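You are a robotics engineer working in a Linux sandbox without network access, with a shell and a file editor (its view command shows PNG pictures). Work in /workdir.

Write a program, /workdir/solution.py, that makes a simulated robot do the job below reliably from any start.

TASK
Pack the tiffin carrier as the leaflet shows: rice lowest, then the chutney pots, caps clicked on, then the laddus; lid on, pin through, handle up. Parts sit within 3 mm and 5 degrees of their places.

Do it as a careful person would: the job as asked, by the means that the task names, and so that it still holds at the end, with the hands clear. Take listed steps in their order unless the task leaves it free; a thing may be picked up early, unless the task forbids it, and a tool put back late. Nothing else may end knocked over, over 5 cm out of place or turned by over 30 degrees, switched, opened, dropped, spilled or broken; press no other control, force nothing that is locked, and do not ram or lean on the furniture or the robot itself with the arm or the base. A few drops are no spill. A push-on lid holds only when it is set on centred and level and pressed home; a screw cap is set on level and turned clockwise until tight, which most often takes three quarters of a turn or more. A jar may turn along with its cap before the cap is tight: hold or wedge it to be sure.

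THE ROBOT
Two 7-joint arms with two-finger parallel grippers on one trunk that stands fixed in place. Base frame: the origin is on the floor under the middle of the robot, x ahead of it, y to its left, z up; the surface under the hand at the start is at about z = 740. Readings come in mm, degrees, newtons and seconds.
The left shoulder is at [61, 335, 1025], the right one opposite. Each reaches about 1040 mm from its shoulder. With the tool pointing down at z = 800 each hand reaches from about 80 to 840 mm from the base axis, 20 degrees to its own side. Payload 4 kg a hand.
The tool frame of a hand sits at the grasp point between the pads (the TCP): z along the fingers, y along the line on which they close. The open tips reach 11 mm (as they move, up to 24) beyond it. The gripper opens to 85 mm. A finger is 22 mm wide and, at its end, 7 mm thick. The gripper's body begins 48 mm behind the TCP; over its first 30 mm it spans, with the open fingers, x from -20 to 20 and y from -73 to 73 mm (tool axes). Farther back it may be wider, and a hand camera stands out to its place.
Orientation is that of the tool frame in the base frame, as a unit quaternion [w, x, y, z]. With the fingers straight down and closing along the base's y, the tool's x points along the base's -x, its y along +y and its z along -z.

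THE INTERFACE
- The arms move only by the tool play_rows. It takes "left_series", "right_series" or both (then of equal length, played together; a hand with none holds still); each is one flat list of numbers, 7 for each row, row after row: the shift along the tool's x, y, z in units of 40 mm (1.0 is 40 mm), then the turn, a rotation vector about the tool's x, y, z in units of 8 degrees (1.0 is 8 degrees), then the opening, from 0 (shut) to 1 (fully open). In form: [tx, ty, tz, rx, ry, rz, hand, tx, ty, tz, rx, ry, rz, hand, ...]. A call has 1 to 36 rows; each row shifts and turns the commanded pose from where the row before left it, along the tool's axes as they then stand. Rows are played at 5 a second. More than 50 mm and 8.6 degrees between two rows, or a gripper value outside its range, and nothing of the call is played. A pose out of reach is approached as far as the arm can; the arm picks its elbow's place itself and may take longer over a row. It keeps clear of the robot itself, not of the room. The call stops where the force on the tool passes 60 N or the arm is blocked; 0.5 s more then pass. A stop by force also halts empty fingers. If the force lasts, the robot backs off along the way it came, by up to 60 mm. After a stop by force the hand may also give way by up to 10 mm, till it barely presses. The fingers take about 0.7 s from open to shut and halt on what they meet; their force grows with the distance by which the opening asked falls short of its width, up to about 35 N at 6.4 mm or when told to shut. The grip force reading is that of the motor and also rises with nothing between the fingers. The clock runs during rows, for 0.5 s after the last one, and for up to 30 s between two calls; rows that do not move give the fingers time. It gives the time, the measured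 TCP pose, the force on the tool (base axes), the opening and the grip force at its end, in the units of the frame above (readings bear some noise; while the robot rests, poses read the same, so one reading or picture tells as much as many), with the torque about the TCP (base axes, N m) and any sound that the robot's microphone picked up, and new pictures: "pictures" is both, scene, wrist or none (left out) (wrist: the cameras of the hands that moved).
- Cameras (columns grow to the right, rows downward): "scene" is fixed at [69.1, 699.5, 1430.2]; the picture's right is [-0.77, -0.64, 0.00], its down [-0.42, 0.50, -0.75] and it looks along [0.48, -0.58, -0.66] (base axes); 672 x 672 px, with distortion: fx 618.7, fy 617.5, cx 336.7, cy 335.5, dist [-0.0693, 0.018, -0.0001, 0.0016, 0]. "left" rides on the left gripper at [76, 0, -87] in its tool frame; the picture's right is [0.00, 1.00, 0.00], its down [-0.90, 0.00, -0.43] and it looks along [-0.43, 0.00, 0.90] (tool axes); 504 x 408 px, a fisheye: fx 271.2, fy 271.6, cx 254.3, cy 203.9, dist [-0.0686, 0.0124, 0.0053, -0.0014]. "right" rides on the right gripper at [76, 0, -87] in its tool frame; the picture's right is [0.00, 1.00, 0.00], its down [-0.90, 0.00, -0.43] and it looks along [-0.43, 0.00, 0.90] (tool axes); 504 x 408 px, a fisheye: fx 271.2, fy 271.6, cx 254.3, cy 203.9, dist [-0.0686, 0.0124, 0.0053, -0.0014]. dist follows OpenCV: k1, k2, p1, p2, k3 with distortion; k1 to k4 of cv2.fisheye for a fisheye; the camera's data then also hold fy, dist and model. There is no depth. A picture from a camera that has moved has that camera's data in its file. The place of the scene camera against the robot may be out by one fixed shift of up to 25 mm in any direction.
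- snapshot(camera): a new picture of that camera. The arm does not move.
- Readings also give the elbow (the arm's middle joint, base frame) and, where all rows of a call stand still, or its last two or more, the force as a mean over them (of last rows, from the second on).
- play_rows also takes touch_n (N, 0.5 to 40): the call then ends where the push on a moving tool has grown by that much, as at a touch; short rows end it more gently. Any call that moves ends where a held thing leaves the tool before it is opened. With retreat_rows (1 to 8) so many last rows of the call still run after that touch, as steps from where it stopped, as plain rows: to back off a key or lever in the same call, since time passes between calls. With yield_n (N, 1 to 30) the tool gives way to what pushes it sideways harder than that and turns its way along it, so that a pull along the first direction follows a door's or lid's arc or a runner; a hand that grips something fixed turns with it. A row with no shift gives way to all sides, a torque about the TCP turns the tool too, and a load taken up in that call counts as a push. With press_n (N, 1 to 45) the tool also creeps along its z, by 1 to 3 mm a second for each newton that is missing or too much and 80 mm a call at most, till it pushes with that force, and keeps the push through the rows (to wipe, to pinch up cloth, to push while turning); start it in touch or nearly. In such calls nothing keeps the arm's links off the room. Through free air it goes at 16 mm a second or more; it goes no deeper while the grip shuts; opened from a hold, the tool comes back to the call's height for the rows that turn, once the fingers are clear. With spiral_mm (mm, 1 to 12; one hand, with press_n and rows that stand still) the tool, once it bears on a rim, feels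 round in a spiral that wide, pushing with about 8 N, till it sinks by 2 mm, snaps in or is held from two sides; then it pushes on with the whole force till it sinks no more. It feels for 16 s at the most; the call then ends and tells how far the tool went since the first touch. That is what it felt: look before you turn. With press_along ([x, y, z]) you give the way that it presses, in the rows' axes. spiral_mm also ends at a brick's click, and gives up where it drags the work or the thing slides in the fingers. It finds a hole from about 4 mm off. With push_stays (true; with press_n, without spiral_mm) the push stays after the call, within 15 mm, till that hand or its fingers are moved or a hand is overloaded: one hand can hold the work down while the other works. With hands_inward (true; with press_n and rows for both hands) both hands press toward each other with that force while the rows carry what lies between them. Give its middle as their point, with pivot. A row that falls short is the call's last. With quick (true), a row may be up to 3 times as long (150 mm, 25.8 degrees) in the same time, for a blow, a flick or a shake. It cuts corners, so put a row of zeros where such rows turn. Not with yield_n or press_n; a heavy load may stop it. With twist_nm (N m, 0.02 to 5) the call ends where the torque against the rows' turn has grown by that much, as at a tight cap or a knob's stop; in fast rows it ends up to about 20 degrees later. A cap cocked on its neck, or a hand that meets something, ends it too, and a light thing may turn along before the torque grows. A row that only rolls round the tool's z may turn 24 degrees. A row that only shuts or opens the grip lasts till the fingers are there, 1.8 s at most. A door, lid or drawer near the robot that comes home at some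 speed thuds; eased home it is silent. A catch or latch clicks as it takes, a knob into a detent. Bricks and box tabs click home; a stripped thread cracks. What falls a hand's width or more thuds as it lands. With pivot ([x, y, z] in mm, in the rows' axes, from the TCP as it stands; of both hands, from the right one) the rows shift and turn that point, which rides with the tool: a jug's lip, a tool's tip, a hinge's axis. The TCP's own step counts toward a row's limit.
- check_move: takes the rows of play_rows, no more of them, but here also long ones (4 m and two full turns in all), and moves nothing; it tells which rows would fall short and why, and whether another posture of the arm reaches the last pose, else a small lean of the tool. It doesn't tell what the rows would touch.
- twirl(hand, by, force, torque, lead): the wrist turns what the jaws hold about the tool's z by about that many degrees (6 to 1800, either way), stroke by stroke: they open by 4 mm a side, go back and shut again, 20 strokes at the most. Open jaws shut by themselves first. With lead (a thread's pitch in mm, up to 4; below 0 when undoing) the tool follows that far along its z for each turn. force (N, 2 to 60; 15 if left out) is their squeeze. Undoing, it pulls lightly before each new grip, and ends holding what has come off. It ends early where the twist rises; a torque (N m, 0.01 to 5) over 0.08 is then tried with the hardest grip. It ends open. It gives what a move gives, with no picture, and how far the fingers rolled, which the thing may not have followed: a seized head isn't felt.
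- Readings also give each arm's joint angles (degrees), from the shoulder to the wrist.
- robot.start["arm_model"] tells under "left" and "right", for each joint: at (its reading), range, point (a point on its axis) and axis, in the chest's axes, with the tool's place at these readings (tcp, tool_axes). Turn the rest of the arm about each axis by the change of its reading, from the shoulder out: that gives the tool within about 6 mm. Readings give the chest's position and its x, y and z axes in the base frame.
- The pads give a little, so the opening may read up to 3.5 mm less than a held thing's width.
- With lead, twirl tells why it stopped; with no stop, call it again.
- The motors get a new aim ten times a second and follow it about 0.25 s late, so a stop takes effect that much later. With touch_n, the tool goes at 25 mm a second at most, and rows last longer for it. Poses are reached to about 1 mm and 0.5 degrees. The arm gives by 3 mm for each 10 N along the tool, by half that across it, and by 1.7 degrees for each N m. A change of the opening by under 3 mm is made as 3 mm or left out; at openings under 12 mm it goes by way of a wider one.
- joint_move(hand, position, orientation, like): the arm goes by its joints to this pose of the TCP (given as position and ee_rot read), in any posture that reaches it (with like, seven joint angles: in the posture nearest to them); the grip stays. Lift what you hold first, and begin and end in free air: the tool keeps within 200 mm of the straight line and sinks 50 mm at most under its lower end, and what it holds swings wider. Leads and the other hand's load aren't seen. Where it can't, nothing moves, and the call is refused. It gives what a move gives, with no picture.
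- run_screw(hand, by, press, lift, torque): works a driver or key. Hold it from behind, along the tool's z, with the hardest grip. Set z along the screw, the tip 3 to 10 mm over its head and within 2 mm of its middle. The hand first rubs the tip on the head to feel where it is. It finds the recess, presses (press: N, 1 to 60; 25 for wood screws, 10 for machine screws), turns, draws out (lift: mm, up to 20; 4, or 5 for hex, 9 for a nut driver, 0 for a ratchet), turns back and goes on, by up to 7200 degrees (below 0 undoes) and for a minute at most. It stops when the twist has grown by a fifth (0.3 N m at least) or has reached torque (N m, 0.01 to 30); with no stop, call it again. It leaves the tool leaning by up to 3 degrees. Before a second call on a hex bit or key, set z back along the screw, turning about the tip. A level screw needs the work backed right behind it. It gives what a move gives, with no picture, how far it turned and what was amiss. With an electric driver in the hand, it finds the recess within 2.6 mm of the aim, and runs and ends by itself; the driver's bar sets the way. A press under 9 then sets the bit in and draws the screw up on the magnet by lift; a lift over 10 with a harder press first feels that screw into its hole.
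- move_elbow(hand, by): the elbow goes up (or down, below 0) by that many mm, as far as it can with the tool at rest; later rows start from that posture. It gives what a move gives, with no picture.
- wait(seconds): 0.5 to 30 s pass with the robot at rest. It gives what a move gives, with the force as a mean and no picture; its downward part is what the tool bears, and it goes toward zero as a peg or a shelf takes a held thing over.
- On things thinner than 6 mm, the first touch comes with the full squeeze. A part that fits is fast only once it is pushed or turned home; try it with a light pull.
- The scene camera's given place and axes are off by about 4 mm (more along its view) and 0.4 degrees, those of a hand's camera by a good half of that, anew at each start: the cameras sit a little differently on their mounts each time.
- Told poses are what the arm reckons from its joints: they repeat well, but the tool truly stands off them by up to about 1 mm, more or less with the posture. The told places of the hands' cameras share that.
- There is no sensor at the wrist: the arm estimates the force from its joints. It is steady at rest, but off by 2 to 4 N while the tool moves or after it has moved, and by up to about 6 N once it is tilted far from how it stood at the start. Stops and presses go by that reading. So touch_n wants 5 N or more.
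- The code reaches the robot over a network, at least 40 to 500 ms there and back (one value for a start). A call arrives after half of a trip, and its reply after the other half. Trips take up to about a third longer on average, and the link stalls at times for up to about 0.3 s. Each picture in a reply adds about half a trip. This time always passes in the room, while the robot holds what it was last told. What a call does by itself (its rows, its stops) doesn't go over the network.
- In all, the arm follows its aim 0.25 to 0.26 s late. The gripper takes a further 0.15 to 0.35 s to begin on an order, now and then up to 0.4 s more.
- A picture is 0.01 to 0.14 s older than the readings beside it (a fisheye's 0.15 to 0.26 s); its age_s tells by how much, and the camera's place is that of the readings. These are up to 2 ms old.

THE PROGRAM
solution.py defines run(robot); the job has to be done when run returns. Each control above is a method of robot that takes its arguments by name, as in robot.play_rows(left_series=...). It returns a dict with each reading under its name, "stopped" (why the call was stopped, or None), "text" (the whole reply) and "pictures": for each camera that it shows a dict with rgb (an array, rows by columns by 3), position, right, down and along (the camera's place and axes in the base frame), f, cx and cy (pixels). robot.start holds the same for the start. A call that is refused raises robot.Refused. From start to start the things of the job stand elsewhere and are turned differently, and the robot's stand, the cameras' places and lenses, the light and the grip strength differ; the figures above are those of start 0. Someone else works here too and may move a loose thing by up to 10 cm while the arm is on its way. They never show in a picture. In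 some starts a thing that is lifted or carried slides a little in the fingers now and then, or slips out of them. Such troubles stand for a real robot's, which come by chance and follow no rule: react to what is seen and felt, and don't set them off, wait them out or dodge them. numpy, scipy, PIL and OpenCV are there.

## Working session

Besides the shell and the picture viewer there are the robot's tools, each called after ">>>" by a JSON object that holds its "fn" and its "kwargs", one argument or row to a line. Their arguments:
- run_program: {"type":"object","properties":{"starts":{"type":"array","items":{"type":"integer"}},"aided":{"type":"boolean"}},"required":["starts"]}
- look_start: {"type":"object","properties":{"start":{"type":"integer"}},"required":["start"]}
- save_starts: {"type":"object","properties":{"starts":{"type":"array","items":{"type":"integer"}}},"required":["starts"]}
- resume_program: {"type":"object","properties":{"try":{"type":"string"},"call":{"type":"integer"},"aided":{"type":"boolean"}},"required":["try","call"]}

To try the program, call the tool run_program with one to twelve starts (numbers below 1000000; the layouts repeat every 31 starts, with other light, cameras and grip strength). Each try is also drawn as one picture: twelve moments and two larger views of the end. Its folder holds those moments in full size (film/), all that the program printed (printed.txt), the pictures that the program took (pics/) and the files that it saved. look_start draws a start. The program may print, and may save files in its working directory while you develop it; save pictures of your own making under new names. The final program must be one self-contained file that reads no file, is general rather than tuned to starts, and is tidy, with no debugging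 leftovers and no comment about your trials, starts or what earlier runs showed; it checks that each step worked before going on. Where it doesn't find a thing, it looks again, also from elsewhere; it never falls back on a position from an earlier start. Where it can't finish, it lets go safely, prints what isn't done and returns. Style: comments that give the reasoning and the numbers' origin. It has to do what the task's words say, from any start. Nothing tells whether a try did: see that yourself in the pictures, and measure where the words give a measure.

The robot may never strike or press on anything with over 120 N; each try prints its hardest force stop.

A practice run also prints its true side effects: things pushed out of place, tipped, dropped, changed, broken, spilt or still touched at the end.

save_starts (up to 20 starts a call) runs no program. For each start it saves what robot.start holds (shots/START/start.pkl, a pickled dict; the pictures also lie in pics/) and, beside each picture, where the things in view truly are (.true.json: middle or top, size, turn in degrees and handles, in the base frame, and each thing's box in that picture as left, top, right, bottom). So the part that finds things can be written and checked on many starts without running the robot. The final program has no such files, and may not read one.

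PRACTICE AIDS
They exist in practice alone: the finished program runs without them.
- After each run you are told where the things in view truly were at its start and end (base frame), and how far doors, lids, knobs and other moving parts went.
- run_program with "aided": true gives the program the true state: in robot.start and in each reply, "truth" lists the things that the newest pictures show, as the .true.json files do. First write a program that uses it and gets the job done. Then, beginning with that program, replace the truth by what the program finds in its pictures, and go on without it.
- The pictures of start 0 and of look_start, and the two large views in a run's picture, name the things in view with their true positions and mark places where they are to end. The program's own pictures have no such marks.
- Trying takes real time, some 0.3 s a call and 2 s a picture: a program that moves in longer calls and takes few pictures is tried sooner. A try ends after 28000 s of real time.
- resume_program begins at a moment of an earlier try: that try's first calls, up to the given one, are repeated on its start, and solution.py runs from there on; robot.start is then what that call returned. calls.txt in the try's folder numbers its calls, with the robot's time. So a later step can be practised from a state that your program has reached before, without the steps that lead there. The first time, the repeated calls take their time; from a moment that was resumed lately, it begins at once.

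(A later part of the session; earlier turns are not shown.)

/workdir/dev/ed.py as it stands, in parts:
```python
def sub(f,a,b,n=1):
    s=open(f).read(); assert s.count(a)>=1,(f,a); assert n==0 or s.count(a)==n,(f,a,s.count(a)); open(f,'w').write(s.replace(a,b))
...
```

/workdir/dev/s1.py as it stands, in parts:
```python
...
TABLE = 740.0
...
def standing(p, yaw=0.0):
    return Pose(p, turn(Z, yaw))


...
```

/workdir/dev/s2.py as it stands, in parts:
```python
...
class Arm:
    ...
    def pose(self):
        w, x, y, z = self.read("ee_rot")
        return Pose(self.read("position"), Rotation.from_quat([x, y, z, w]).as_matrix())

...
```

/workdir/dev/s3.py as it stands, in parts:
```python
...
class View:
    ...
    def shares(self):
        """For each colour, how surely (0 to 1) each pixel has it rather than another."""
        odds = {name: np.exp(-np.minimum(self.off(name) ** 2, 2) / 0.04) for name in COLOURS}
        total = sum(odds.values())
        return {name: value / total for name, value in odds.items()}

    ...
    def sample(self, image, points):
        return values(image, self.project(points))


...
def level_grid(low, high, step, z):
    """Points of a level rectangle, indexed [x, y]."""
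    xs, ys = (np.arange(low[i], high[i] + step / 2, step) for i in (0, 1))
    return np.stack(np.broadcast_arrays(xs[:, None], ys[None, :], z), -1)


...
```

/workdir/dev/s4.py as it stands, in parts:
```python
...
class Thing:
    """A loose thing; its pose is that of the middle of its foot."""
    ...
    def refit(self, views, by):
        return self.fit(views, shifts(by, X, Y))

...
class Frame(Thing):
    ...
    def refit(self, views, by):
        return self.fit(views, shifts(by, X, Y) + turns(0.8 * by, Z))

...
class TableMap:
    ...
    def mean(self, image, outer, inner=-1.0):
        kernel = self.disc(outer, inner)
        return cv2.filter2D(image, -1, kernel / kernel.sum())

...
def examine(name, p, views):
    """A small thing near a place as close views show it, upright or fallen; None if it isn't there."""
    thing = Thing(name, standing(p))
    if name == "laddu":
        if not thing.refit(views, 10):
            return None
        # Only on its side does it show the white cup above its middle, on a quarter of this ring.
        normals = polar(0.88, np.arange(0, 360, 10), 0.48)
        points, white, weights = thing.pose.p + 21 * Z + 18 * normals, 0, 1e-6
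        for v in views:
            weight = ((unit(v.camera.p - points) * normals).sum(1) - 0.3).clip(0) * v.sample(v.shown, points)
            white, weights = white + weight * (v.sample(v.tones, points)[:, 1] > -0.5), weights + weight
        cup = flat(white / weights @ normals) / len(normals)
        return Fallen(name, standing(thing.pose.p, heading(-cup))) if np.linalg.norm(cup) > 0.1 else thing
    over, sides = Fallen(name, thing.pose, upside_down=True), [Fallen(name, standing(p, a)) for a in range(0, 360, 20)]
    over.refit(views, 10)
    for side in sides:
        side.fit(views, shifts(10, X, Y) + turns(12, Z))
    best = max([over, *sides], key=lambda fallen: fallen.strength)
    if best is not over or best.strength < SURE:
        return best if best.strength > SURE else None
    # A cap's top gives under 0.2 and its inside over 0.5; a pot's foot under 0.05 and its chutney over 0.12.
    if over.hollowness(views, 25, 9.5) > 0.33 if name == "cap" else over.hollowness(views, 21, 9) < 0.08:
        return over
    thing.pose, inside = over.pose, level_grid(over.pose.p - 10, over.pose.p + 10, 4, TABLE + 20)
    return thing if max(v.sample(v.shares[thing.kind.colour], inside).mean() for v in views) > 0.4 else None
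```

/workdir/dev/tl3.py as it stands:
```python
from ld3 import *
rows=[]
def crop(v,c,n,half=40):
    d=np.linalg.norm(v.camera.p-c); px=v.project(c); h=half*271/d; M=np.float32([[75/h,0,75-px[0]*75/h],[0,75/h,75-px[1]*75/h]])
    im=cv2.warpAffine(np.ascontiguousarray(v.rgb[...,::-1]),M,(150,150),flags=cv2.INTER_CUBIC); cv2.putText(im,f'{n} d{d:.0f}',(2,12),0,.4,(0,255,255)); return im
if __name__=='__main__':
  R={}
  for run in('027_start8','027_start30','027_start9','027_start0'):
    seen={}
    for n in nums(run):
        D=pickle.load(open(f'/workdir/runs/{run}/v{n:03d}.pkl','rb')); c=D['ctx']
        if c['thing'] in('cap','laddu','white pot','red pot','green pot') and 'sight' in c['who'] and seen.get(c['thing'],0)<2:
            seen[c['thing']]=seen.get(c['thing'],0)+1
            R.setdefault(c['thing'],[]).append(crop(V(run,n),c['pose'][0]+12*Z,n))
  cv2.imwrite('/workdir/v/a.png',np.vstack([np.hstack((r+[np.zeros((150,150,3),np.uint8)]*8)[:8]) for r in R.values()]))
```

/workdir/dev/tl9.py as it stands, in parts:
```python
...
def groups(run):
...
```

```bash
cd /workdir/dev; sed -n 331,610p s6.py; cat dbg.py
```

```text
            pose = arm.station((bearing + skew) * arm.side, far + 2 * skew, arm.cruise + 20, roll * arm.side, lean)
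            self.use(arm).travel(arm.drawn_in(pose), opening=FULL_OPENING)
            views.append(arm.look())
        return views

    def survey(self):
        """Finds what is left to pack. After each setback it looks from other places."""
        wanted = Counter(["frame"] + [step.name for step in STEPS[self.done:]])
        stacked, skew = sum(KINDS[step.name].radius > 50 for step in STEPS[:self.done]), (0, 9, -9)[self.setbacks % 3]
        first = self.scene is None
        self.use(None)
        views = {arm: self.sweep(arm, SURVEY, skew) for arm in self.arms[::-1]}
        table = TableMap(sum(views.values(), []))
        for arm in self.arms:
            outer = [(62, far, 0, -20) for far in (600, 380)
                     if table.on_table[table.cells(arm.station(62 * arm.side, far, 0).p)]]
            views[arm] += self.sweep(arm, outer, skew)
        if first:  # an arm that sees too little of the table to calibrate on has no work there either
            errors = {arm: calibrate(views[arm]) for arm in self.arms}
            views = {arm: views[arm] for arm in self.arms if errors[arm] is not None}
        table = TableMap(sum(views.values(), []))
        things = find_things(table, wanted, stacked, FOLDED if first else self.scene.frame.raised)
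        if not things or things[0].name != "frame":
            raise Trouble("the frame is not to be seen")
        self.arms = [arm for arm in self.arms if arm in views]
        self.scene = scene = Scene(table, things, self.arms, self.setbacks)
        if self.missing():
            scene.mark_odd_spots()
        table.forget_pictures()
        if first:
            self.upright = [thing.pose.p for thing in things]
            for arm in self.arms:
                # Views from close over free table tell the camera's shift from its turn.
                spots = islice(scene.free_poses(Thing("tier", standing(Z)), arm), 1)
                error = calibrate(views[arm] + [view for spot in spots for view in self.close_views(arm, spot.p)])
                arm.mount_error = errors[arm] if error is None else error
        self.use(None)

    def missing(self):
        return Counter(step.name for step in STEPS[self.done:]) - Counter(thing.name for thing in self.scene.loose)

    def look_closely(self, names, p):
        """Which of the small things lies near a place, and how; None if none does."""
        arm = min(self.arms, key=lambda a: apart(a.shoulder, p))
        views = self.close_views(arm, p) or [self.use(arm).travel(arm.viewpoint(p, arm.pose.R)) or arm.look()]
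        return next(filter(None, (examine(name, p, views) for name in names)), None)

    def take_stock(self):
        """Looks at the small things that have shifted, and at odd spots for those that are missing."""
        scene = self.scene
        for n, thing in enumerate(scene.loose):
            if thing.shape in Fallen.LYING and all(apart(thing.pose.p, p) > 4 for p in self.upright):
                scene.loose[n] = thing = self.look_closely([thing.name], thing.pose.p) or thing
                self.upright += [thing.pose.p] * (not thing.tilt)
        for p in scene.odd:
            names = [name for name in self.missing() if name.split()[-1] in Fallen.LYING]
            thing = names and self.look_closely(names, p)
            if thing:
                scene.loose.append(thing)
                scene.odd = [other for other in scene.odd if apart(other, thing.pose.p) > 30]

    def stand_up_fallen(self):
        """Turns a fallen thing upright. Returns whether there was one."""
        for thing in self.scene.loose:
            way = thing.tilt and self.scene.way_upright(thing)
            if way:
                self.take(way[0]).leave(way[1], upright=True)
                return True
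        return False

    def close_views(self, arm, point):
        """Views of a point of the table from 200 mm off, from as many as three sides."""
        views, obstacles = [], self.scene.obstacles()
        for lean, yaw in product((0, 20, -40, -20), range(0, 360, 20)):
            R = pointing_down(yaw, lean)
            way = arm.ascent(Pose(at_height(point, TABLE) - 110 * R[:, 2], R))
            if len(views) < 3 and all(apart(way[0].out(arm.mount), view.camera.p) > 110 for view in views) \
                    and arm.ease(way[0]) > 1 and all(clearance(arm.balls(p, FULL_OPENING), obstacles) > 15 for p in way):
                self.use(arm).travel(*way[::-1], opening=FULL_OPENING)
                views.append(arm.look())
        return views

    def overview(self, arm, attempt=0):
        """A picture from above the frame, with an upright on either side and the fingers out of the way."""
        frame = self.scene.frame
        poses = [arm.viewpoint(frame.pose.p, pointing_down(frame.pose.yaw + yaw, lean))
                 for lean in (-20, -10, 0, 10) for yaw in (270, 90, 240, 300, 60, 120)]
        misses = [apart(pose.out(arm.mount), frame.pose.p) + 999 * (arm.ease(pose) < -1) for pose in poses]
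        self.use(arm).travel(poses[np.argsort(np.maximum(misses, 30), kind="stable")[attempt]], opening=FULL_OPENING)
        view = arm.look()
        if self.done == len(STEPS):
            frame.find_handle(view)
        if not frame.refit([view], 6):
            raise Trouble("the frame is no longer where it was")
        return view

    def take(self, stand):
        self.use(stand.arm)
        self.carry = Carry(self.scene, stand)
        self.upright = [p for p in self.upright if apart(p, stand.pose.p) > 15]
        self.carry.take()
        return self.carry

    def set_aside(self, thing, kept=(), then=None):
        way = self.scene.way_aside(thing, kept, then)
        if way:
            self.take(way[0]).leave(way[1])
        return bool(way)

    def lay_pin_flat(self, pin):
        arm = self.use(min(self.arms, key=lambda a: apart(a.shoulder, pin.pose.p)))
        R = pointing_down(heading(arm.shoulder - pin.pose.p), -20)
        # Its height shows only in views from both sides.
        pin.locate([arm.travel(arm.viewpoint(pin.pose.out((80, side, 0)), R)) or arm.look() for side in (-110, 110, 0)])
        if not (self.set_aside(pin, then=len(STEPS) - 1) or self.set_aside(pin)):
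            raise Trouble("the pin can't be reached")

    def prepare(self):
        """Lays the pin flat, and puts the empty frame where the hands can work in it."""
        scene = self.scene
        if self.done == 0 and not scene.suits(scene.frame.pose, 0, 1.5):
            scene.goal = scene.frame_goal(0)
        for pin in [t for t in scene.loose if t.shape == "pin" and not t.is_flat]:
            self.lay_pin_flat(pin)
        while scene.goal:
            for thing in scene.in_the_way(scene.goal.p):
                if not self.set_aside(thing):
                    raise Trouble(f"the {thing.name} is in the way")
            take, leave = scene.frame_way(scene.goal)
            self.take(take).leave(leave)
            self.overview(take.arm)
            if abs(wrap(leave.pose.yaw - scene.goal.yaw)) < 1:
                scene.goal = None

    def plan(self):
        """A stand and a fitting for the step. A thing out of reach or hemmed in is first put elsewhere."""
        scene = self.scene
        for _ in range(4):
            things = [t for t in scene.loose if t.name == STEPS[self.done].name and not t.tilt]
            if not things:
                raise Trouble(f"no upright {STEPS[self.done].name} is to be seen")
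            things.sort(key=lambda t: apart(t.pose.p, scene.frame.pose.p), reverse=True)
            way = scene.direct_way(self.done, [(t, t.pose) for t in things])
            if way:
                return way
            others = sorted((t for t in scene.loose if t not in things),
                            key=lambda t: apart(t.pose.p, things[0].pose.p) - t.kind.radius)
            if not (any(self.set_aside(t, then=self.done) for t in things)
                    or any(self.set_aside(t, kept=[np.array([(*things[0].pose.p, 130)])]) for t in others[:3])):
                break
        raise Trouble(f"the {STEPS[self.done].name} can't be brought to its place")

    def step(self):
        stand, fitting = self.plan()
        thing, frame, place = stand.thing, self.scene.frame, STEPS[self.done].place
        if thing.shape == "pin":
            self.overview(stand.arm)
        carry, slot = self.take(stand), round(heading(place))
        # The aim lies halfway between the leaflet's place in the frame and that in the tier below.
        carry.aim = place + self.offset / 2 * (thing.shape != "pin")
        if thing.shape == "pin":
            carry.thread(fitting)
        else:
            carry.pack(fitting, self.layer[slot] if thing.shape == "cap" else None)
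        frame.stack(frame.stacked + (thing.kind.radius > 50))
        for attempt in range(3):
            view = self.overview(carry.arm, attempt)
            if carry.inspect(frame, view):
                break
        else:
            raise Trouble(f"the {thing.name} is not at its place")
        self.done += 1
        self.scene.loose.remove(thing)
        self.scene.fresh, self.setbacks, self.scene.setbacks = False, 0, 0
        # A tier or the lid hides all that came before, and the hand can't get at it under what comes after.
        self.layer = {s: c for s, c in self.layer.items() if max(c.thing.kind.radius, thing.kind.radius) < 50}
        self.layer[slot] = carry
        self.true_up(view)

    def true_up(self, view):
        """Nudges the uppermost things to their places; a hand that packs one may also have brushed the next."""
        frame = self.scene.frame

        def excess(carry):
            # A pot shifts again under its cap. Of the 3 mm allowed, over half is left for the picture's error.
            return apart(carry.seen, carry.aim) - (2.5 if carry.thing.shape == "pot" else 1.3)

        for nudges_left in range(4, -1, -1):
            worst = max((c for c in self.layer.values() if c.inspect(frame, view)), key=excess, default=None)
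            if worst and worst.thing.kind.radius > 50:
                self.offset = flat(worst.seen)
            if not (worst and excess(worst) > 0 and nudges_left):
                return
            self.use(worst.arm)
            worst.nudge(frame)
            view = self.overview(worst.arm)

    def raise_handle(self):
        """Swings the handle up to its stop by its grip, until a picture shows it there."""
        frame = self.scene.frame
        arm, R = next(handle_ways(self.arms, frame.pose), (None, None))
        if arm is None:
            raise Trouble("the handle can't be reached")
        for each in self.arms:
            each.cruise = TABLE + HINGE_Z + HANDLE_REACH + 45
        for _ in range(4):
            self.overview(arm)
            if frame.raised > RAISED - 3:
                self.finished = True
                return self.use(None)
            arc = [handle_grasp(frame.pose, R, raised) for raised in np.arange(frame.raised, RAISED + 2.5, 2.5)]
            arm.travel(*arm.ascent(arc[0])[:2:-1], opening=30)
            try:
                if not arm.feel(arc[0], 5):
                    arm.grip(11.5)  # lightly, so that the grip can roll between the pads
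                    arm.play(arc, still=2)
            except Slip as slip:
                print(slip)
            finally:
                arm.grip(30)
                arm.move(arm.pose.moved(-20 * arm.pose.R[:, 2]), step=10)
        raise Trouble("the handle does not stay up")

    def put_down(self):
        """Frees the hand, on free table if there is any."""
        carry, scene = self.carry, self.scene
        if carry is None or carry.in_hand is None:
            return
        kept = [np.array([(*scene.frame.pose.p, 250)])]  # the frame may have been moved by 100 mm
        for _ in range(4):
            if not carry.grips():
                break
            stand = carry.thing is not scene.frame and scene.free_stand(carry.arm, carry.thing, carry.hold, carry.arm, kept)
            try:
                return carry.leave(stand or carry.source)
            except Trouble as trouble:
                print(trouble)
                kept.append(np.array([(*(stand or carry.source).pose.p, 80)]))
        else:
            carry.arm.feel(carry.arm.pose.lifted_to(TABLE), 5)
        carry.release()

    def run(self):
        for arm in self.arms:
            arm.park()
        while not self.finished and self.setbacks < 10:
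            try:
                self.put_down()
                self.survey()
                self.take_stock()
                if self.stand_up_fallen():
                    self.setbacks += 1
                    continue
                if self.missing() and self.setbacks < 2:  # later on, it may come to light as others are packed
                    raise Trouble("not found: " + ", ".join(self.missing()))
                self.prepare()
                while self.done < len(STEPS):
                    self.step()
                self.raise_handle()
            except Trouble as trouble:
                print(trouble)
                self.setbacks += 1
        self.put_down()
        self.use(None)


def run(robot):
    job = Job(robot)
    try:
        job.run()
    except Trouble as trouble:
        print(trouble)
    if not job.finished:
        print("Not done:", ", ".join([step.name for step in STEPS[job.done:]] + ["handle"]))


# ======================= DEV ONLY
import pickle,time,traceback
np.set_printoptions(precision=1,suppress=True,linewidth=200)
_N=[0]; _J=[None]; _T0=time.time()
def _w(*a):
    with open('dev.txt','a') as f: print(f"#{_N[0]}",*a,file=f)
_call=Rig.call
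def _logged(self,control,**a):
    r=_call(self,control,**a); _N[0]+=1
    with open('log.txt','a') as f:
        h=[k[:-7] for k in a if k.endswith('series')]+[a.get('hand',a.get('camera'))]
        o='left' if h[0]=='right' else 'right'
        f.write(f"#{_N[0]} {control} { {k:(v if not k.endswith('series') else len(v)//7) for k,v in a.items()} }\n"+' | '.join(l for l in r['text'].split('\n') if not l.startswith((o,'chest')) and 'elbow:' not in l and 'joints allow' not in l)+'\n')
    if control!='snapshot':
        x=[l for l in r['text'].split('\n') if not l.startswith(('left_','right_','clock','chest')) and 'as was asked' not in l and 'joints allow' not in l and not(control=='move_elbow' and 'out of reach' in l)]
        if x: _w('TEXT',x)
    return r
Rig.call=_logged
_look=Arm.look
def _l(self):
    v=_look(self); v.tag=_N[0]; v.truth=self.rig.reading.get('truth')
    p=dict(self.rig.reading['pictures'][self.name]); j=_J[0]; c=j and j.carry
    ctx=dict(done=j.done,frame=j.scene and (j.scene.frame.pose.p,j.scene.frame.pose.R,j.scene.frame.stacked),thing=c and c.thing.name,pose=c and (c.thing.pose.p,c.thing.pose.R),
             in_hand=c and c.in_hand and (c.in_hand.p,c.in_hand.R),who=[f.name for f in traceback.extract_stack()[-5:-1]]) if j else {}
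    pickle.dump(dict(pic=p,p=v.tool.p,R=v.tool.R,w=v.width,err=self.mount_error,mount=self.mount,hand=self.name,truth=v.truth,ctx=ctx),open(f'v{_N[0]:03d}.pkl','wb'))
    return v
Arm.look=_l
_NAME={'frame':'tiffin frame','tier':'tiffin tier','lid':'tiffin lid','cap':'blue pot cap','pin':'locking pin','red pot':'chutney pot','green pot':'chutney pot','white pot':'chutney pot'}
def _mid(th): return th.pose.out((91.5,0,0)) if th.name=='pin' else th.pose.out(Z*{'frame':103.5,'laddu':19,'cap':5.5}.get(th.shape,th.kind.height/2))
def _err(th,T):
    c=_mid(th); t=min((t for t in T or [] if t['name']==_NAME.get(th.name,th.name)),key=lambda t:np.linalg.norm(t['centre']-c),default=None)
    if t is None: return '-'
    s=f"e{c-t['centre']}"
    if th.name=='frame': s+=f"/{wrap(th.pose.yaw-t['yaw']):.1f}d"
    if th.name=='pin': s+=f"/{wrap(th.pose.yaw+180-t['yaw']):.1f}d"
    elif t.get('tilt'): s+=f" tilt{t['tilt']}"
    return s
_fit=Thing.fit
def _f(self,views,fr):
    p=self.pose; ok=_fit(self,views,fr)
    if len(views)==1 and not any(f.name=='check_around' for f in traceback.extract_stack()) or (len(views)==1 and not ok):
        _w(f"  fit {self.name} h{views[0].tool.p[2]-TABLE:.0f} s{self.strength:.2f} d{self.pose.p-p.p}",_err(self,getattr(views[0],'truth',None)),'' if ok else 'FAIL')
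    return ok
Thing.fit=_f
def _wrap(cls,name,after=None):
    g=getattr(cls,name)
    def h(self,*a,**k):
        rig=_J[0].rig
        if not after: _w(name,getattr(getattr(self,'thing',None),'name',''),f"t={rig.reading['clock']:.0f}")
        r=g(self,*a,**k)
        if after: _w('  '+name,after(self,a,r))
        return r
    setattr(cls,name,h)
for _n in('leave','pack','thread','nudge'): _wrap(Carry,_n)
for _n in('survey','raise_handle','put_down'): _wrap(Job,_n)
_tk=Carry.take
def _t(self):
    R=(self.source.pose@self.hold.tool).R
    _w('take',self.thing.name,self.arm.name,self.source.pose.p[:2],f"lean{angle_between(R[:,2],-Z):.0f}",'slant'*self.source.slant,f"t={self.arm.rig.reading['clock']:.0f} real={time.time()-_T0:.0f}"); _tk(self)
Carry.take=_t
_wrap(Carry,'close',lambda s,a,r:f"w{s.arm.width} f{s.arm.read('finger_force')} off{s.in_hand.p-s.hold.tool.inverse().p}")
_wrap(Carry,'set_down',lambda s,a,r:f"{s.arm.pose.p-a[0].p} {'' if r else 'EARLY'}")
_wrap(Frame,'tipping',lambda s,a,r:f"{r:.1f} F{_J[0].active.read('force')@s.pose.R} pin {_pinrel(a[0].truth,s)}")
_wrap(Frame,'find_handle',lambda s,a,r:f"{s.raised}")
def _pinrel(T,fr):
    p=[t for t in T or [] if t['name']=='locking pin']; F=[t for t in T or [] if t['name']=='tiffin frame']
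    if not p: return ''
    if F: P=standing(at_height(F[0]['centre'],TABLE),F[0]['yaw'])
    else: P=fr.pose
    return f"{P.into(p[0]['centre'])} yaw{wrap(p[0]['yaw']-P.yaw):.1f} tilt{p[0].get('tilt')} ftilt{F and F[0].get('tilt')}"
_wrap(Carry,'look',lambda s,a,r:f"load {_err(s.thing,r.truth)} w{s.arm.width} slid{difference(s.in_hand,s.taken):.1f}"+(f" head{s.head_end(r)-s.head_end(s.first)}" if s.thing.shape=='pin' else ''))
def _packed(s,a,r):
    T=s.arm.rig.reading.get('truth') or []; F=[t for t in T if t['name']=='tiffin frame']; j=_J[0]
    if not hasattr(s,'num'): s.num=j.done
    st=STEPS[s.num]
    if not r: return f'{st.name} NOT SEEN'
    _R[s.num]=f"{st.name[:3]}~{apart(s.seen,st.place):.1f}"
    if not F: return f"seen{(s.seen-st.place)[:2]} {st.name}"
    F=standing(at_height(F[0]['centre'],TABLE),F[0]['yaw'])
    t=min((t for t in T if t['name']==_NAME.get(st.name,st.name)),key=lambda t:np.linalg.norm(t['centre']-F.out(st.place+Z*15)),default=None)
    if t is None: return 'none'
    e=F.into(t['centre'])-st.place*(st.name!='pin'); _R[s.num]=f"{st.name[:3]}{np.hypot(*e[:2]):.1f}"+(f"t{t['tilt']}" if t.get('tilt') and st.name!='pin' else '')
    return f"{s.num} seen{(s.seen-st.place)[:2]} TRUE {st.name} off{e[:2]} foot{t['foot_top_z'][0]-TABLE-st.place[2]:.1f} tilt{t.get('tilt')}"
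_R={}
_wrap(Carry,'inspect',_packed)
_wrap(Job,'overview',lambda s,a,r:f"cam{s.scene.frame.pose.into(r.camera.p)} yaw{wrap(yaw_and_tilt(r.tool.R)[0]-s.scene.frame.pose.yaw):.0f} lean{angle_between(r.tool.R[:,2],-Z):.0f}")
_ji=Job.__init__
def _i(self,robot): _J[0]=self; _ji(self,robot)
Job.__init__=_i
_ti=Trouble.__init__
def _tt(self,*a): _w('TROUBLE',[f.name for f in traceback.extract_stack()[-6:-2]],_J[0].active and f'h{_J[0].active.pose.p[2]-TABLE:.0f}',*a); Exception.__init__(self,*a)
Trouble.__init__=_tt
_run=run
def run(robot):
    try: _run(robot)
    finally: print(' '.join(_R.values()),f"real {time.time()-_T0:.0f}s")
```

```bash
cd /workdir/dev; cat ed.py; cat tl9.py; cat e18.py; cat e17.py; cat lg.py
```

```text
def sub(f,a,b,n=1):
    s=open(f).read(); assert s.count(a)>=1,(f,a); assert n==0 or s.count(a)==n,(f,a,s.count(a)); open(f,'w').write(s.replace(a,b))
def between(f,a,b,new):
    s=open(f).read(); i=s.index(a); j=s.index(b,i); open(f,'w').write(s[:i]+new+s[j:])
from tl3 import *
def groups(run):
    G=[]; last=None
    for n in nums(run):
        D=pickle.load(open(f'/workdir/runs/{run}/v{n:03d}.pkl','rb'))
        if 'close_views' not in D['ctx']['who'] or 'survey' in D['ctx']['who'] and D['ctx']['done']==0 and n<60: last=None; continue
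        p=D['p']+110*D['R'][:,2]
        if last is None or apart(p,last)>6: G.append([])
        G[-1].append(n); last=p
    for g in G:
        vs=[V(run,n) for n in g]; p=at_height(vs[0].tool.out(110*Z),TABLE)
        t=min(tr_things(vs),key=lambda t:apart(t['centre'],p),default=None)
        yield g[-1],vs,p,t
def hollow(th,vs,r,depth):
    tot=cnt=0; top=th.kind.height
    for v in vs:
        ray=th.pose.p+top*Z-v.camera.p; o=ring(r,top-depth,48); o=o[o[:,:2]@unit(ray[:2])>0.6*r]
        t,c=evidence(o,None,th.pose,[v],np.array(shifts(1,*np.outer((-1,-.5,0,.5,1,1.5),Z)))); tot+=t.max(); cnt+=c
    return tot/max(cnt,1)
def cup(th,vs):
    n=polar(np.cos(.5),np.arange(0,360,10),np.sin(.5)); P=th.pose.p+21*Z+18*n; tot=w=1e-6
    for v in vs:
        k=np.clip((unit(v.camera.p-P)*n).sum(1)-.3,0,1)*v.sample(v.shown,P); tot=tot+k*(v.sample(v.tones,P)[:,1]>-0.5); w=w+k
    m=(tot/w)@n/36; return np.hypot(*m[:2]),heading(-m)
def side(name,p,vs):
    R=[]
    for y in range(0,360,20):
        f=Fallen(name,standing(p,y)); f.fit(vs,shifts(10,X,Y)+turns(12,Z)); R.append(f)
    return max(R,key=lambda f:f.strength)
if __name__=='__main__':
  out=[]
  for run in('028_start1','028_start7','029_start7','029_start9','029_start33','030_start9'):
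    for n,vs,p,t in groups(run):
        lab=f"{t['name'][-3:]} t{t.get('tilt')}" if t else '???'; s=f"{lab:9}{run[2:]}:{n} "
        la=Thing('laddu',standing(p)); la.refit(vs,10); ca=Thing('cap',standing(p)); ca.refit(vs,10); po=Thing('white pot',standing(p)); po.refit(vs,10)
        inner=level_grid(p-10,p+10,4,TABLE+20); sh={c:np.mean([v.sample(v.shares[c],inner).mean() for v in vs]) for c in COLOURS}; col=max(sh,key=sh.get)
        s+=f"{col}{sh[col]:.1f} "
        if col=='orange': s+="L%.2f cup %.2f@%.0f"%(la.strength,*cup(la,vs))
        elif col=='blue': f=side('cap',p,vs); s+=f"C{ca.strength:.2f} hol{hollow(ca,vs,25,9.5):.2f} side{f.strength:.2f}@{f.pose.yaw:.0f}"
        else: f=side('white pot',p,vs); s+=f"P{po.strength:.2f} hol{hollow(po,vs,21,9):.2f} side{f.strength:.2f}@{f.pose.yaw:.0f}"
        out.append(s)
  print('\n'.join(sorted(out)))


def run(robot):
    global strokes
    job=Job(robot)
    for arm in job.arms: arm.park()
    job.survey(); sc=job.scene; real=strokes; arm=job.rig.right
    def tr(p):
        t=min((t for t in job.rig.reading['truth']),key=lambda t:apart(t['centre'],p),default=None); return t and f"{t['name']} d{(t['centre']-p)} tilt{t.get('tilt')} yaw{t.get('yaw')}"
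    made=[]
    for name,over in (('cap',1),('cap',1),('cap',1)):
      try:
        th=min((t for t in sc.loose if t.name==name and type(t) is Thing),key=lambda t:apart(t.pose.p,arm.shoulder))
        f=Fallen(name,th.pose,True); f.kind=th.kind; sc.loose[sc.loose.index(th)]=f
        if name=='laddu': strokes=lambda t,h:[real(Fallen('laddu',t.pose),h._replace(tool=standing(0*Z,180)@h.tool))[0][::-1]] and [[standing(0*Z,180)@p for p in real(Fallen('laddu',t.pose),h._replace(tool=standing(0*Z,180)@h.tool))[0][::-1]]]
        else: strokes=lambda t,h:real(t,h)[:1+over]
        t0=time.time(); way=sc.way_upright(f); print(name,over,'plan',round(time.time()-t0,1),way and way[1].pose.p,way and round(way[1].pose.yaw))
        job.take(way[0]).leave(way[1],True)
        g=Fallen(name,standing(f.pose.p,f.pose.yaw+180),bool(over)); sc.loose[sc.loose.index(f)]=g
        vs=job.close_views(way[0].arm,g.pose.p); p=g.pose.p
        print('  ->',_N[0],len(vs),p,round(g.pose.yaw),tr(p),g.refit(vs,8),round(g.strength,2),g.pose.p-p); made.append(g)
      except Trouble as e:
        print('T',e); job.put_down()
    strokes=real
    _w('MADE')
    for g in made:
      try:
        way=sc.way_upright(g); job.take(way[0]).leave(way[1],True)
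        th=Thing(g.name,standing(g.pose.p)); sc.loose[sc.loose.index(g)]=th
        vs=job.close_views(way[0].arm,th.pose.p); p=th.pose.p; print('up',_N[0],p,g.name,g.tilt,tr(p),th.refit(vs,8),round(th.strength,2))
      except Trouble as e:
        print('T',g.name,e); job.put_down()

_g=Arm.grip
def _gg(self,o):
    tu=any(f.name=='turn_upright' for f in traceback.extract_stack())
    if tu and o<55: v=self.look(); _w('  before close',[(t['centre'],t.get('tilt')) for t in v.truth or [] if apart(t['centre'],self.pose.p)<60])
    _g(self,o)
    if tu and o>55: v=self.look(); _w('  after open',[(t['centre'],t.get('tilt')) for t in v.truth or [] if apart(t['centre'],self.pose.p)<60])
Arm.grip=_gg


def run(robot):
    global strokes
    job=Job(robot)
    for arm in job.arms: arm.park()
    job.survey(); sc=job.scene; real=strokes; arm=job.rig.right
    def tr(p):
        t=min((t for t in job.rig.reading['truth']),key=lambda t:apart(t['centre'],p),default=None); return t and f"{t['name']} d{(t['centre']-p)} tilt{t.get('tilt')} yaw{t.get('yaw')}"
    made=[]
    for name,over in (('laddu',0),('cap',0),('cap',1),('white pot',0),('laddu',0),('red pot',1)):
      try:
        th=min((t for t in sc.loose if t.name==name and type(t) is Thing),key=lambda t:apart(t.pose.p,arm.shoulder))
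        job.close_views(arm,th.pose.p); print('upright views',_N[0],name,th.pose.p)
        f=Fallen(name,th.pose,True); f.kind=th.kind; sc.loose[sc.loose.index(th)]=f
        if name=='laddu': strokes=lambda t,h:[real(Fallen('laddu',t.pose),h._replace(tool=standing(0*Z,180)@h.tool))[0][::-1]] and [[standing(0*Z,180)@p for p in real(Fallen('laddu',t.pose),h._replace(tool=standing(0*Z,180)@h.tool))[0][::-1]]]
        else: strokes=lambda t,h:real(t,h)[:1+over]
        t0=time.time(); way=sc.way_upright(f); print(name,over,'plan',round(time.time()-t0,1),way and way[1].pose.p,way and round(way[1].pose.yaw))
        job.take(way[0]).leave(way[1],True)
        g=Fallen(name,standing(f.pose.p,f.pose.yaw+180),bool(over)); sc.loose[sc.loose.index(f)]=g
        vs=job.close_views(way[0].arm,g.pose.p); p=g.pose.p
        print('  ->',_N[0],len(vs),p,round(g.pose.yaw),tr(p),g.refit(vs,8),round(g.strength,2),g.pose.p-p); made.append(g)
      except Trouble as e:
        print('T',e); job.put_down()
    strokes=real
    job.use(None); [job.sweep(a,SURVEY,0) for a in job.arms[::-1]]
    _w('MADE')
    for g in made:
      try:
        way=sc.way_upright(g); job.take(way[0]).leave(way[1],True)
        th=Thing(g.name,standing(g.pose.p)); sc.loose[sc.loose.index(g)]=th
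        vs=job.close_views(way[0].arm,th.pose.p); p=th.pose.p; print('up',_N[0],p,g.name,g.tilt,tr(p),th.refit(vs,8),round(th.strength,2))
      except Trouble as e:
        print('T',g.name,e); job.put_down()
import sys,re
run,a,b=sys.argv[1],int(sys.argv[2]),int(sys.argv[3])
L=open(f'/workdir/runs/{run}/log.txt').read().split('\n')
for h,t in zip(L[::2],L[1::2]):
    n=int(h.split()[0][1:])
    if a<=n<=b:
        g=lambda k:(re.search(k+r': ([^|]*)',t) or [0,''])[1].strip()
        x=[l.strip() for l in t.split('|') if not l.strip().startswith(('left_','right_','clock'))]
        print(h[:90].replace("'",""),g('position'),'F',g('_force'),'w',g('grip_width'),'f',g('finger_force'),' '.join(x)[:70])
```

```bash
cd /workdir/dev; cat > p6.py <<'EOF'
from ed import *
sub('s4.py','''    thing = Thing(name, standing(p))
    if name == "laddu":
        if not thing.refit(views, 10):
            return None
''','''    thing = Thing(name, standing(p))

    def shows_its_colour():
        inside = level_grid(thing.pose.p - 10, thing.pose.p + 10, 4, TABLE + 20)
        return max(v.sample(v.shares[thing.kind.colour], inside).mean() for v in views) > 0.4

    if name == "laddu":
        if not (thing.refit(views, 10) and shows_its_colour()):
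            return None
''')
sub('s4.py','''    thing.pose, inside = over.pose, level_grid(over.pose.p - 10, over.pose.p + 10, 4, TABLE + 20)
    return thing if max(v.sample(v.shares[thing.kind.colour], inside).mean() for v in views) > 0.4 else None''','''    thing.pose = over.pose
    return thing if shows_its_colour() else None''')
EOF
python3 p6.py; bash mk2.sh s1.py s2.py s3.py s4.py s5.py s6.py dbg.py; cat ld3.py | head -30; cat > tl10.py <<'EOF'
from tl9 import *
for run in('028_start1','029_start7','029_start9'):
    for n,vs,p,t in groups(run):
        r=examine('laddu',p,vs)
        print(run,n,t and (t['name'],t.get('tilt')),r and (r.tilt,round(r.strength,2)))
EOF
python3 tl10.py 2>&1 | grep -v "None$" | head -40
```

```text
from ld2 import *
import glob,os
class Bot:
    start={'chest position':[0,0,1024.5],'arm_model':{h:{'point':[[61,335*k,-128],[60,330*k,0]]} for h,k in(('left',1),('right',-1))}}
def nums(run): return sorted(int(os.path.basename(f)[1:-4]) for f in glob.glob(f'/workdir/runs/{run}/v*.pkl'))
def survey_views(run,a,b):
    vs=[V(run,n) for n in nums(run) if a<=n<=b]
    return [v for v in vs if 'sweep' in v.ctx['who']]
def rig():
    r=Rig(Bot)
    for a in r.arms: a.mount=np.array([76,0,-87.])
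    return r
029_start7 61 ('laddu', 0) (0, np.float64(0.55))
029_start7 96 ('laddu', 71) (71, 0.0)
029_start7 201 ('laddu', 0) (0, np.float64(0.58))
029_start7 238 ('laddu', 71) (71, 0.0)
029_start7 347 None (0, np.float64(0.57))
029_start7 413 None (0, np.float64(0.58))
029_start9 61 ('laddu', 0) (0, np.float64(0.57))
029_start9 93 ('laddu', 71) (71, 0.0)
029_start9 227 ('laddu', 0) (0, np.float64(0.53))
029_start9 259 ('laddu', 71) (71, 0.0)
029_start9 371 ('laddu', 0) (0, np.float64(0.56))
029_start9 471 ('laddu', 0) (0, np.float64(0.55))
```

>>> {"fn": "run_program", "kwargs": {
  "starts": [4,9,10,13,15,18],
  "aided": true
}}

```text
start 4: the program ran to its end; ended at 1251 s after 547 calls; force stops 0; side effects: none; picture: runs/031_start4/film.png
truly, at the start (base frame, mm): tiffin frame middle [470.0, 34.0, 843.0], turned -100.0 degrees; rice tier middle [477.0, 229.0, 767.0], turned -76.0 degrees; tiffin tier middle [673.0, 127.0, 767.0], turned 12.0 degrees; tiffin tier middle [698.0, 347.0, 767.0], turned -68.0 degrees; chutney pot middle [469.0, -220.0, 755.0], turned -3.0 degrees; chutney pot middle [709.0, -442.0, 755.0], turned -41.0 degrees; chutney pot middle [432.0, -295.0, 755.0], turned -49.0 degrees; laddu middle [444.0, -134.0, 759.0], turned 54.0 degrees; laddu middle [541.0, -92.0, 759.0], turned -83.0 degrees; laddu middle [529.0, -364.0, 759.0], turned 42.0 degrees; laddu middle [614.0, -518.0, 759.0], turned -5.0 degrees; tiffin lid middle [470.0, 464.0, 755.0], turned -51.0 degrees; locking pin middle [807.0, -122.0, 746.0], turned -153.0 degrees; blue pot cap middle [729.0, -110.0, 745.0], turned 44.0 degrees; blue pot cap middle [519.0, -477.0, 745.0], turned 29.0 degrees; blue pot cap middle [762.0, -270.0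, 745.0], turned -118.0 degrees
truly, at the end (base frame, mm): tiffin frame middle [463.0, 33.0, 843.0], turned -70.0 degrees; rice tier middle [464.0, 33.0, 770.0], turned -89.0 degrees; tiffin tier middle [464.0, 32.0, 820.0], turned 64.0 degrees; tiffin tier middle [463.0, 34.0, 870.0], turned -62.0 degrees; tiffin lid middle [464.0, 33.0, 908.0], turned 23.0 degrees; locking pin middle [464.0, 31.0, 927.0], turned -70.0 degrees
ric0.0 tie1.0 gre0.6 red1.1 whi2.1 cap1.8 cap2.5 cap2.1 tie0.0 lad0.8 lad0.3 lad1.5 lad0.9 lid1.0 pin3.2 real 1121s

start 9: the program ran to its end; ended at 1598 s after 622 calls; force stops 0; side effects: none; picture: runs/031_start9/film.png
truly, at the start (base frame, mm): tiffin frame middle [596.0, 58.0, 843.0], turned 87.0 degrees; rice tier middle [454.0, 295.0, 767.0], turned 41.0 degrees; tiffin tier middle [682.0, 288.0, 767.0], turned -86.0 degrees; tiffin tier middle [669.0, 470.0, 767.0], turned -101.0 degrees; chutney pot middle [439.0, -108.0, 755.0], turned -165.0 degrees; chutney pot middle [758.0, 61.0, 755.0], turned 157.0 degrees; chutney pot middle [430.0, -368.0, 755.0], turned -113.0 degrees; laddu middle [750.0, -71.0, 759.0], turned 29.0 degrees; laddu middle [457.0, -178.0, 759.0], turned -15.0 degrees; laddu middle [539.0, -292.0, 759.0], turned 89.0 degrees; laddu middle [658.0, -298.0, 759.0], turned 146.0 degrees; tiffin lid middle [479.0, 517.0, 755.0], turned 83.0 degrees; locking pin middle [833.0, -163.0, 746.0], turned -105.0 degrees; blue pot cap middle [800.0, -302.0, 745.0], turned 13.0 degrees; blue pot cap middle [439.0, 49.0, 745.0], turned 103.0 degrees; blue pot cap middle [440.0, -282.0, 745.0], turned 133.0 degrees
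truly, at the end (base frame, mm): tiffin frame middle [598.0, 23.0, 843.0], turned -72.0 degrees; tiffin lid middle [600.0, 23.0, 908.0], turned 173.0 degrees; locking pin middle [599.0, 21.0, 927.0], turned -72.0 degrees
the left arm was stopped in row 8 (left hand): the held thing left the tool
ric0.0 tie0.0 gre1.0 red0.4 whi1.4 cap1.8 cap1.3 cap0.8 tie0.0 lad0.9 lad0.4 lad1.3 lad0.7 lid0.0 pin0.0 real 1365s

start 10: the program ran to its end; ended at 1744 s after 702 calls; force stops 0; side effects: none; picture: runs/031_start10/film.png
truly, at the start (base frame, mm): tiffin frame middle [489.0, -414.0, 843.0], turned -134.0 degrees; rice tier middle [560.0, -253.0, 767.0], turned -138.0 degrees; tiffin tier middle [717.0, -372.0, 767.0], turned -133.0 degrees; tiffin tier middle [849.0, -227.0, 767.0], turned -130.0 degrees; chutney pot middle [380.0, -650.0, 755.0], turned -13.0 degrees; chutney pot middle [292.0, -418.0, 755.0], turned -48.0 degrees; chutney pot middle [460.0, -597.0, 755.0], turned -34.0 degrees; laddu middle [630.0, -497.0, 759.0], turned 35.0 degrees; laddu middle [376.0, -358.0, 759.0], turned 167.0 degrees; laddu middle [279.0, -600.0, 759.0], turned -54.0 degrees; laddu middle [208.0, -534.0, 759.0], turned 101.0 degrees; tiffin lid middle [702.0, -129.0, 755.0], turned -131.0 degrees; locking pin middle [552.0, -804.0, 750.0], turned 129.0 degrees; blue pot cap middle [393.0, -521.0, 745.0], turned 132.0 degrees; blue pot cap middle [280.0, -789.0, 745.0], turned -145.0 degrees; blue pot cap middle [191.0, -663.0, 745.0], turned 16.0 degrees
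truly, at the end (base frame, mm): tiffin frame middle [509.0, -430.0, 843.0], turned -124.0 degrees; rice tier middle [509.0, -429.0, 770.0], turned -7.0 degrees; tiffin tier middle [510.0, -430.0, 820.0], turned -89.0 degrees; tiffin tier middle [509.0, -429.0, 870.0], turned -129.0 degrees; tiffin lid middle [509.0, -429.0, 908.0], turned 142.0 degrees; locking pin middle [508.0, -430.0, 927.0], turned -124.0 degrees; tiffin handle middle [508.0, -429.0, 1025.0], turned to 0.6 degrees (shut -100.0, open 0.0); pin rest middle [497.0, -746.0, 752.0], turned -110.0 degrees
truly, parts that move: tiffin handle turns from -100 (shut) to 0 (open) degrees: 0.6 at the start, 0.6 to 0.6 on the way, 0.6 at the end
the fingers missed the pin
the fingers missed the pin
the cap has slid in the fingers
ric1.0 tie0.0 gre1.8 red2.2 whi0.7 cap1.2 cap0.5 cap0.6 tie1.0 lad0.9 lad0.3 lad0.3 lad0.3 lid0.0 pin1.4 real 1563s

start 13: the program ran to its end; ended at 1705 s after 635 calls; force stops 0; side effects: none; picture: runs/031_start13/film.png
truly, at the start (base frame, mm): tiffin frame middle [568.0, -50.0, 843.0], turned -90.0 degrees; rice tier middle [441.0, 138.0, 767.0], turned 41.0 degrees; tiffin tier middle [633.0, 146.0, 767.0], turned -86.0 degrees; tiffin tier middle [649.0, 322.0, 767.0], turned -84.0 degrees; chutney pot middle [555.0, -266.0, 755.0], turned 95.0 degrees; chutney pot middle [456.0, -443.0, 755.0], turned 40.0 degrees; chutney pot middle [451.0, -205.0, 755.0], turned -137.0 degrees; laddu middle [579.0, -175.0, 759.0], turned 115.0 degrees; laddu middle [682.0, -141.0, 759.0], turned 143.0 degrees; laddu middle [723.0, -70.0, 759.0], turned -177.0 degrees; laddu middle [472.0, -305.0, 759.0], turned 56.0 degrees; tiffin lid middle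 [454.0, 402.0, 755.0], turned 36.0 degrees; locking pin middle [887.0, -222.0, 754.0], turned 143.0 degrees; blue pot cap middle [834.0, -210.0, 745.0], turned 150.0 degrees; blue pot cap middle [785.0, -429.0, 745.0], turned 115.0 degrees; blue pot cap middle [596.0, -401.0, 745.0], turned -143.0 degrees
truly, at the end (base frame, mm): tiffin frame middle [566.0, -48.0, 843.0], turned -90.0 degrees; rice tier middle [568.0, -46.0, 770.0], turned -122.0 degrees; tiffin tier middle [568.0, -46.0, 820.0], turned -115.0 degrees; tiffin tier middle [566.0, -46.0, 870.0], turned 54.0 degrees; tiffin lid middle [567.0, -46.0, 908.0], turned 90.0 degrees; locking pin middle [567.0, -49.0, 927.0], turned -90.0 degrees
truly, parts that move: tiffin handle turns from -100 (shut) to 0 (open) degrees: -100 at the start, -100 to -0.4 on the way, -1.6 at the end
the red pot is no longer where it was
ric1.4 tie2.2 gre1.1 red1.9 whi1.4 cap1.8 cap1.9 cap1.6 tie2.0 lad1.7 lad1.0 lad1.5 lad2.3 lid2.2 pin1.0 real 1502s

start 15: the program ran to its end; ended at 2963 s after 1032 calls; force stops 0; side effects: none; picture: runs/031_start15/film.png
truly, at the start (base frame, mm): tiffin frame middle [596.0, -113.0, 843.0], turned -88.0 degrees; rice tier middle [462.0, 74.0, 767.0], turned -91.0 degrees; tiffin tier middle [640.0, 98.0, 767.0], turned -87.0 degrees; tiffin tier middle [677.0, 279.0, 767.0], turned -74.0 degrees; chutney pot middle [773.0, -286.0, 755.0], turned 44.0 degrees; chutney pot middle [467.0, -85.0, 755.0], turned -33.0 degrees; chutney pot middle [572.0, -537.0, 755.0], turned -133.0 degrees; laddu middle [785.0, -123.0, 759.0], turned -91.0 degrees; laddu middle [860.0, -349.0, 759.0], turned -6.0 degrees; laddu middle [429.0, -226.0, 759.0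], turned -75.0 degrees; laddu middle [489.0, -473.0, 759.0], turned 133.0 degrees; tiffin lid middle [501.0, 283.0, 755.0], turned -88.0 degrees; locking pin middle [690.0, -314.0, 751.0], turned 103.0 degrees; blue pot cap middle [481.0, -555.0, 745.0], turned -152.0 degrees; blue pot cap middle [496.0, -386.0, 745.0], turned -7.0 degrees; blue pot cap middle [564.0, -288.0, 745.0], turned -168.0 degrees
truly, at the end (base frame, mm): tiffin frame middle [595.0, -102.0, 843.0], turned -88.0 degrees; rice tier middle [597.0, -101.0, 770.0], turned 107.0 degrees; tiffin tier middle [598.0, -102.0, 820.0], turned -129.0 degrees; tiffin tier middle [597.0, -103.0, 870.0], turned 26.0 degrees; tiffin lid middle [596.0, -102.0, 908.0], turned -92.0 degrees; locking pin middle [596.0, -112.0, 927.0], turned -88.0 degrees
truly, parts that move: tiffin handle turns from -100 (shut) to 0 (open) degrees: -100 at the start, -100 to -100 on the way, -100 at the end
the red pot has slid in the fingers
the cap has slid in the fingers
the left arm was stopped in row 5 (left hand): the held thing left the tool
the frame is no longer where it was
the frame is no longer where it was
not found: pin
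no upright pin is to be seen
no upright pin is to be seen
no upright pin is to be seen
no upright pin is to be seen
no upright pin is to be seen
no upright pin is to be seen
no upright pin is to be seen
no upright pin is to be seen
Not done: pin, handle
ric0.0 tie1.4 gre0.6 red1.7 whi2.1 cap0.9 cap1.2 cap0.8 tie2.2 lad1.9 lad1.9 lad0.4 lad0.4 lid1.0 real 2591s

start 18: the program ran to its end; ended at 3231 s after 1327 calls; force stops 0; side effects: none; picture: runs/031_start18/film.png
truly, at the start (base frame, mm): tiffin frame middle [610.0, -36.0, 843.0], turned 5.0 degrees; rice tier middle [480.0, 185.0, 767.0], turned -90.0 degrees; tiffin tier middle [660.0, 185.0, 767.0], turned -103.0 degrees; tiffin tier middle [665.0, 399.0, 767.0], turned -113.0 degrees; chutney pot middle [426.0, -142.0, 755.0], turned 172.0 degrees; chutney pot middle [460.0, 31.0, 755.0], turned 116.0 degrees; chutney pot middle [549.0, -255.0, 755.0], turned 45.0 degrees; laddu middle [734.0, 40.0, 759.0], turned -69.0 degrees; laddu middle [471.0, -279.0, 759.0], turned 147.0 degrees; laddu middle [535.0, -330.0, 759.0], turned 3.0 degrees; laddu middle [583.0, -175.0, 759.0], turned 146.0 degrees; tiffin lid middle [464.0, 413.0, 755.0], turned 59.0 degrees; locking pin middle [733.0, -251.0, 751.0], turned -173.0 degrees; blue pot cap middle [466.0, -62.0, 745.0], turned 116.0 degrees; blue pot cap middle [812.0, -277.0, 745.0], turned -6.0 degrees; blue pot cap middle [466.0, -434.0, 745.0], turned 139.0 degrees
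truly, at the end (base frame, mm): tiffin frame middle [615.0, -24.0, 843.0], turned -84.0 degrees; rice tier middle [615.0, -24.0, 771.0], turned -163.0 degrees; tiffin tier middle [615.0, -24.0, 870.0], turned 30.0 degrees; tiffin tier middle [615.0, -24.0, 821.0], turned -6.0 degrees; laddu middle [734.0, 40.0, 759.0], turned -69.0 degrees; laddu middle [640.0, 8.0, 868.0], turned -73.0 degrees; laddu middle [647.0, -49.0, 868.0], turned -138.0 degrees; laddu middle [584.0, 1.0, 868.0], turned 175.0 degrees; tiffin lid middle [543.0, 235.0, 755.0], turned 63.0 degrees; locking pin middle [502.0, -535.0, 746.0], turned 60.0 degrees
the laddu can't be brought to its place
the left arm was stopped in row 6 (left hand): the held thing left the tool
the left arm was stopped in row 5 (left hand): the held thing left the tool
the laddu can't be brought to its place
the left arm was stopped in row 9 (left hand): the held thing left the tool
the laddu can't be brought to its place
the left arm was stopped in row 6 (left hand): the held thing left the tool
the laddu can't be brought to its place
the laddu can't be brought to its place
the left arm was stopped in row 10 (left hand): the held thing left the tool
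Not done: laddu, lid, pin, handle
ric0.0 tie0.0 gre1.2 red0.7 whi0.9 cap0.7 cap0.7 cap2.0 tie0.0 lad0.9 lad0.9 lad0.2 real 2770s
```

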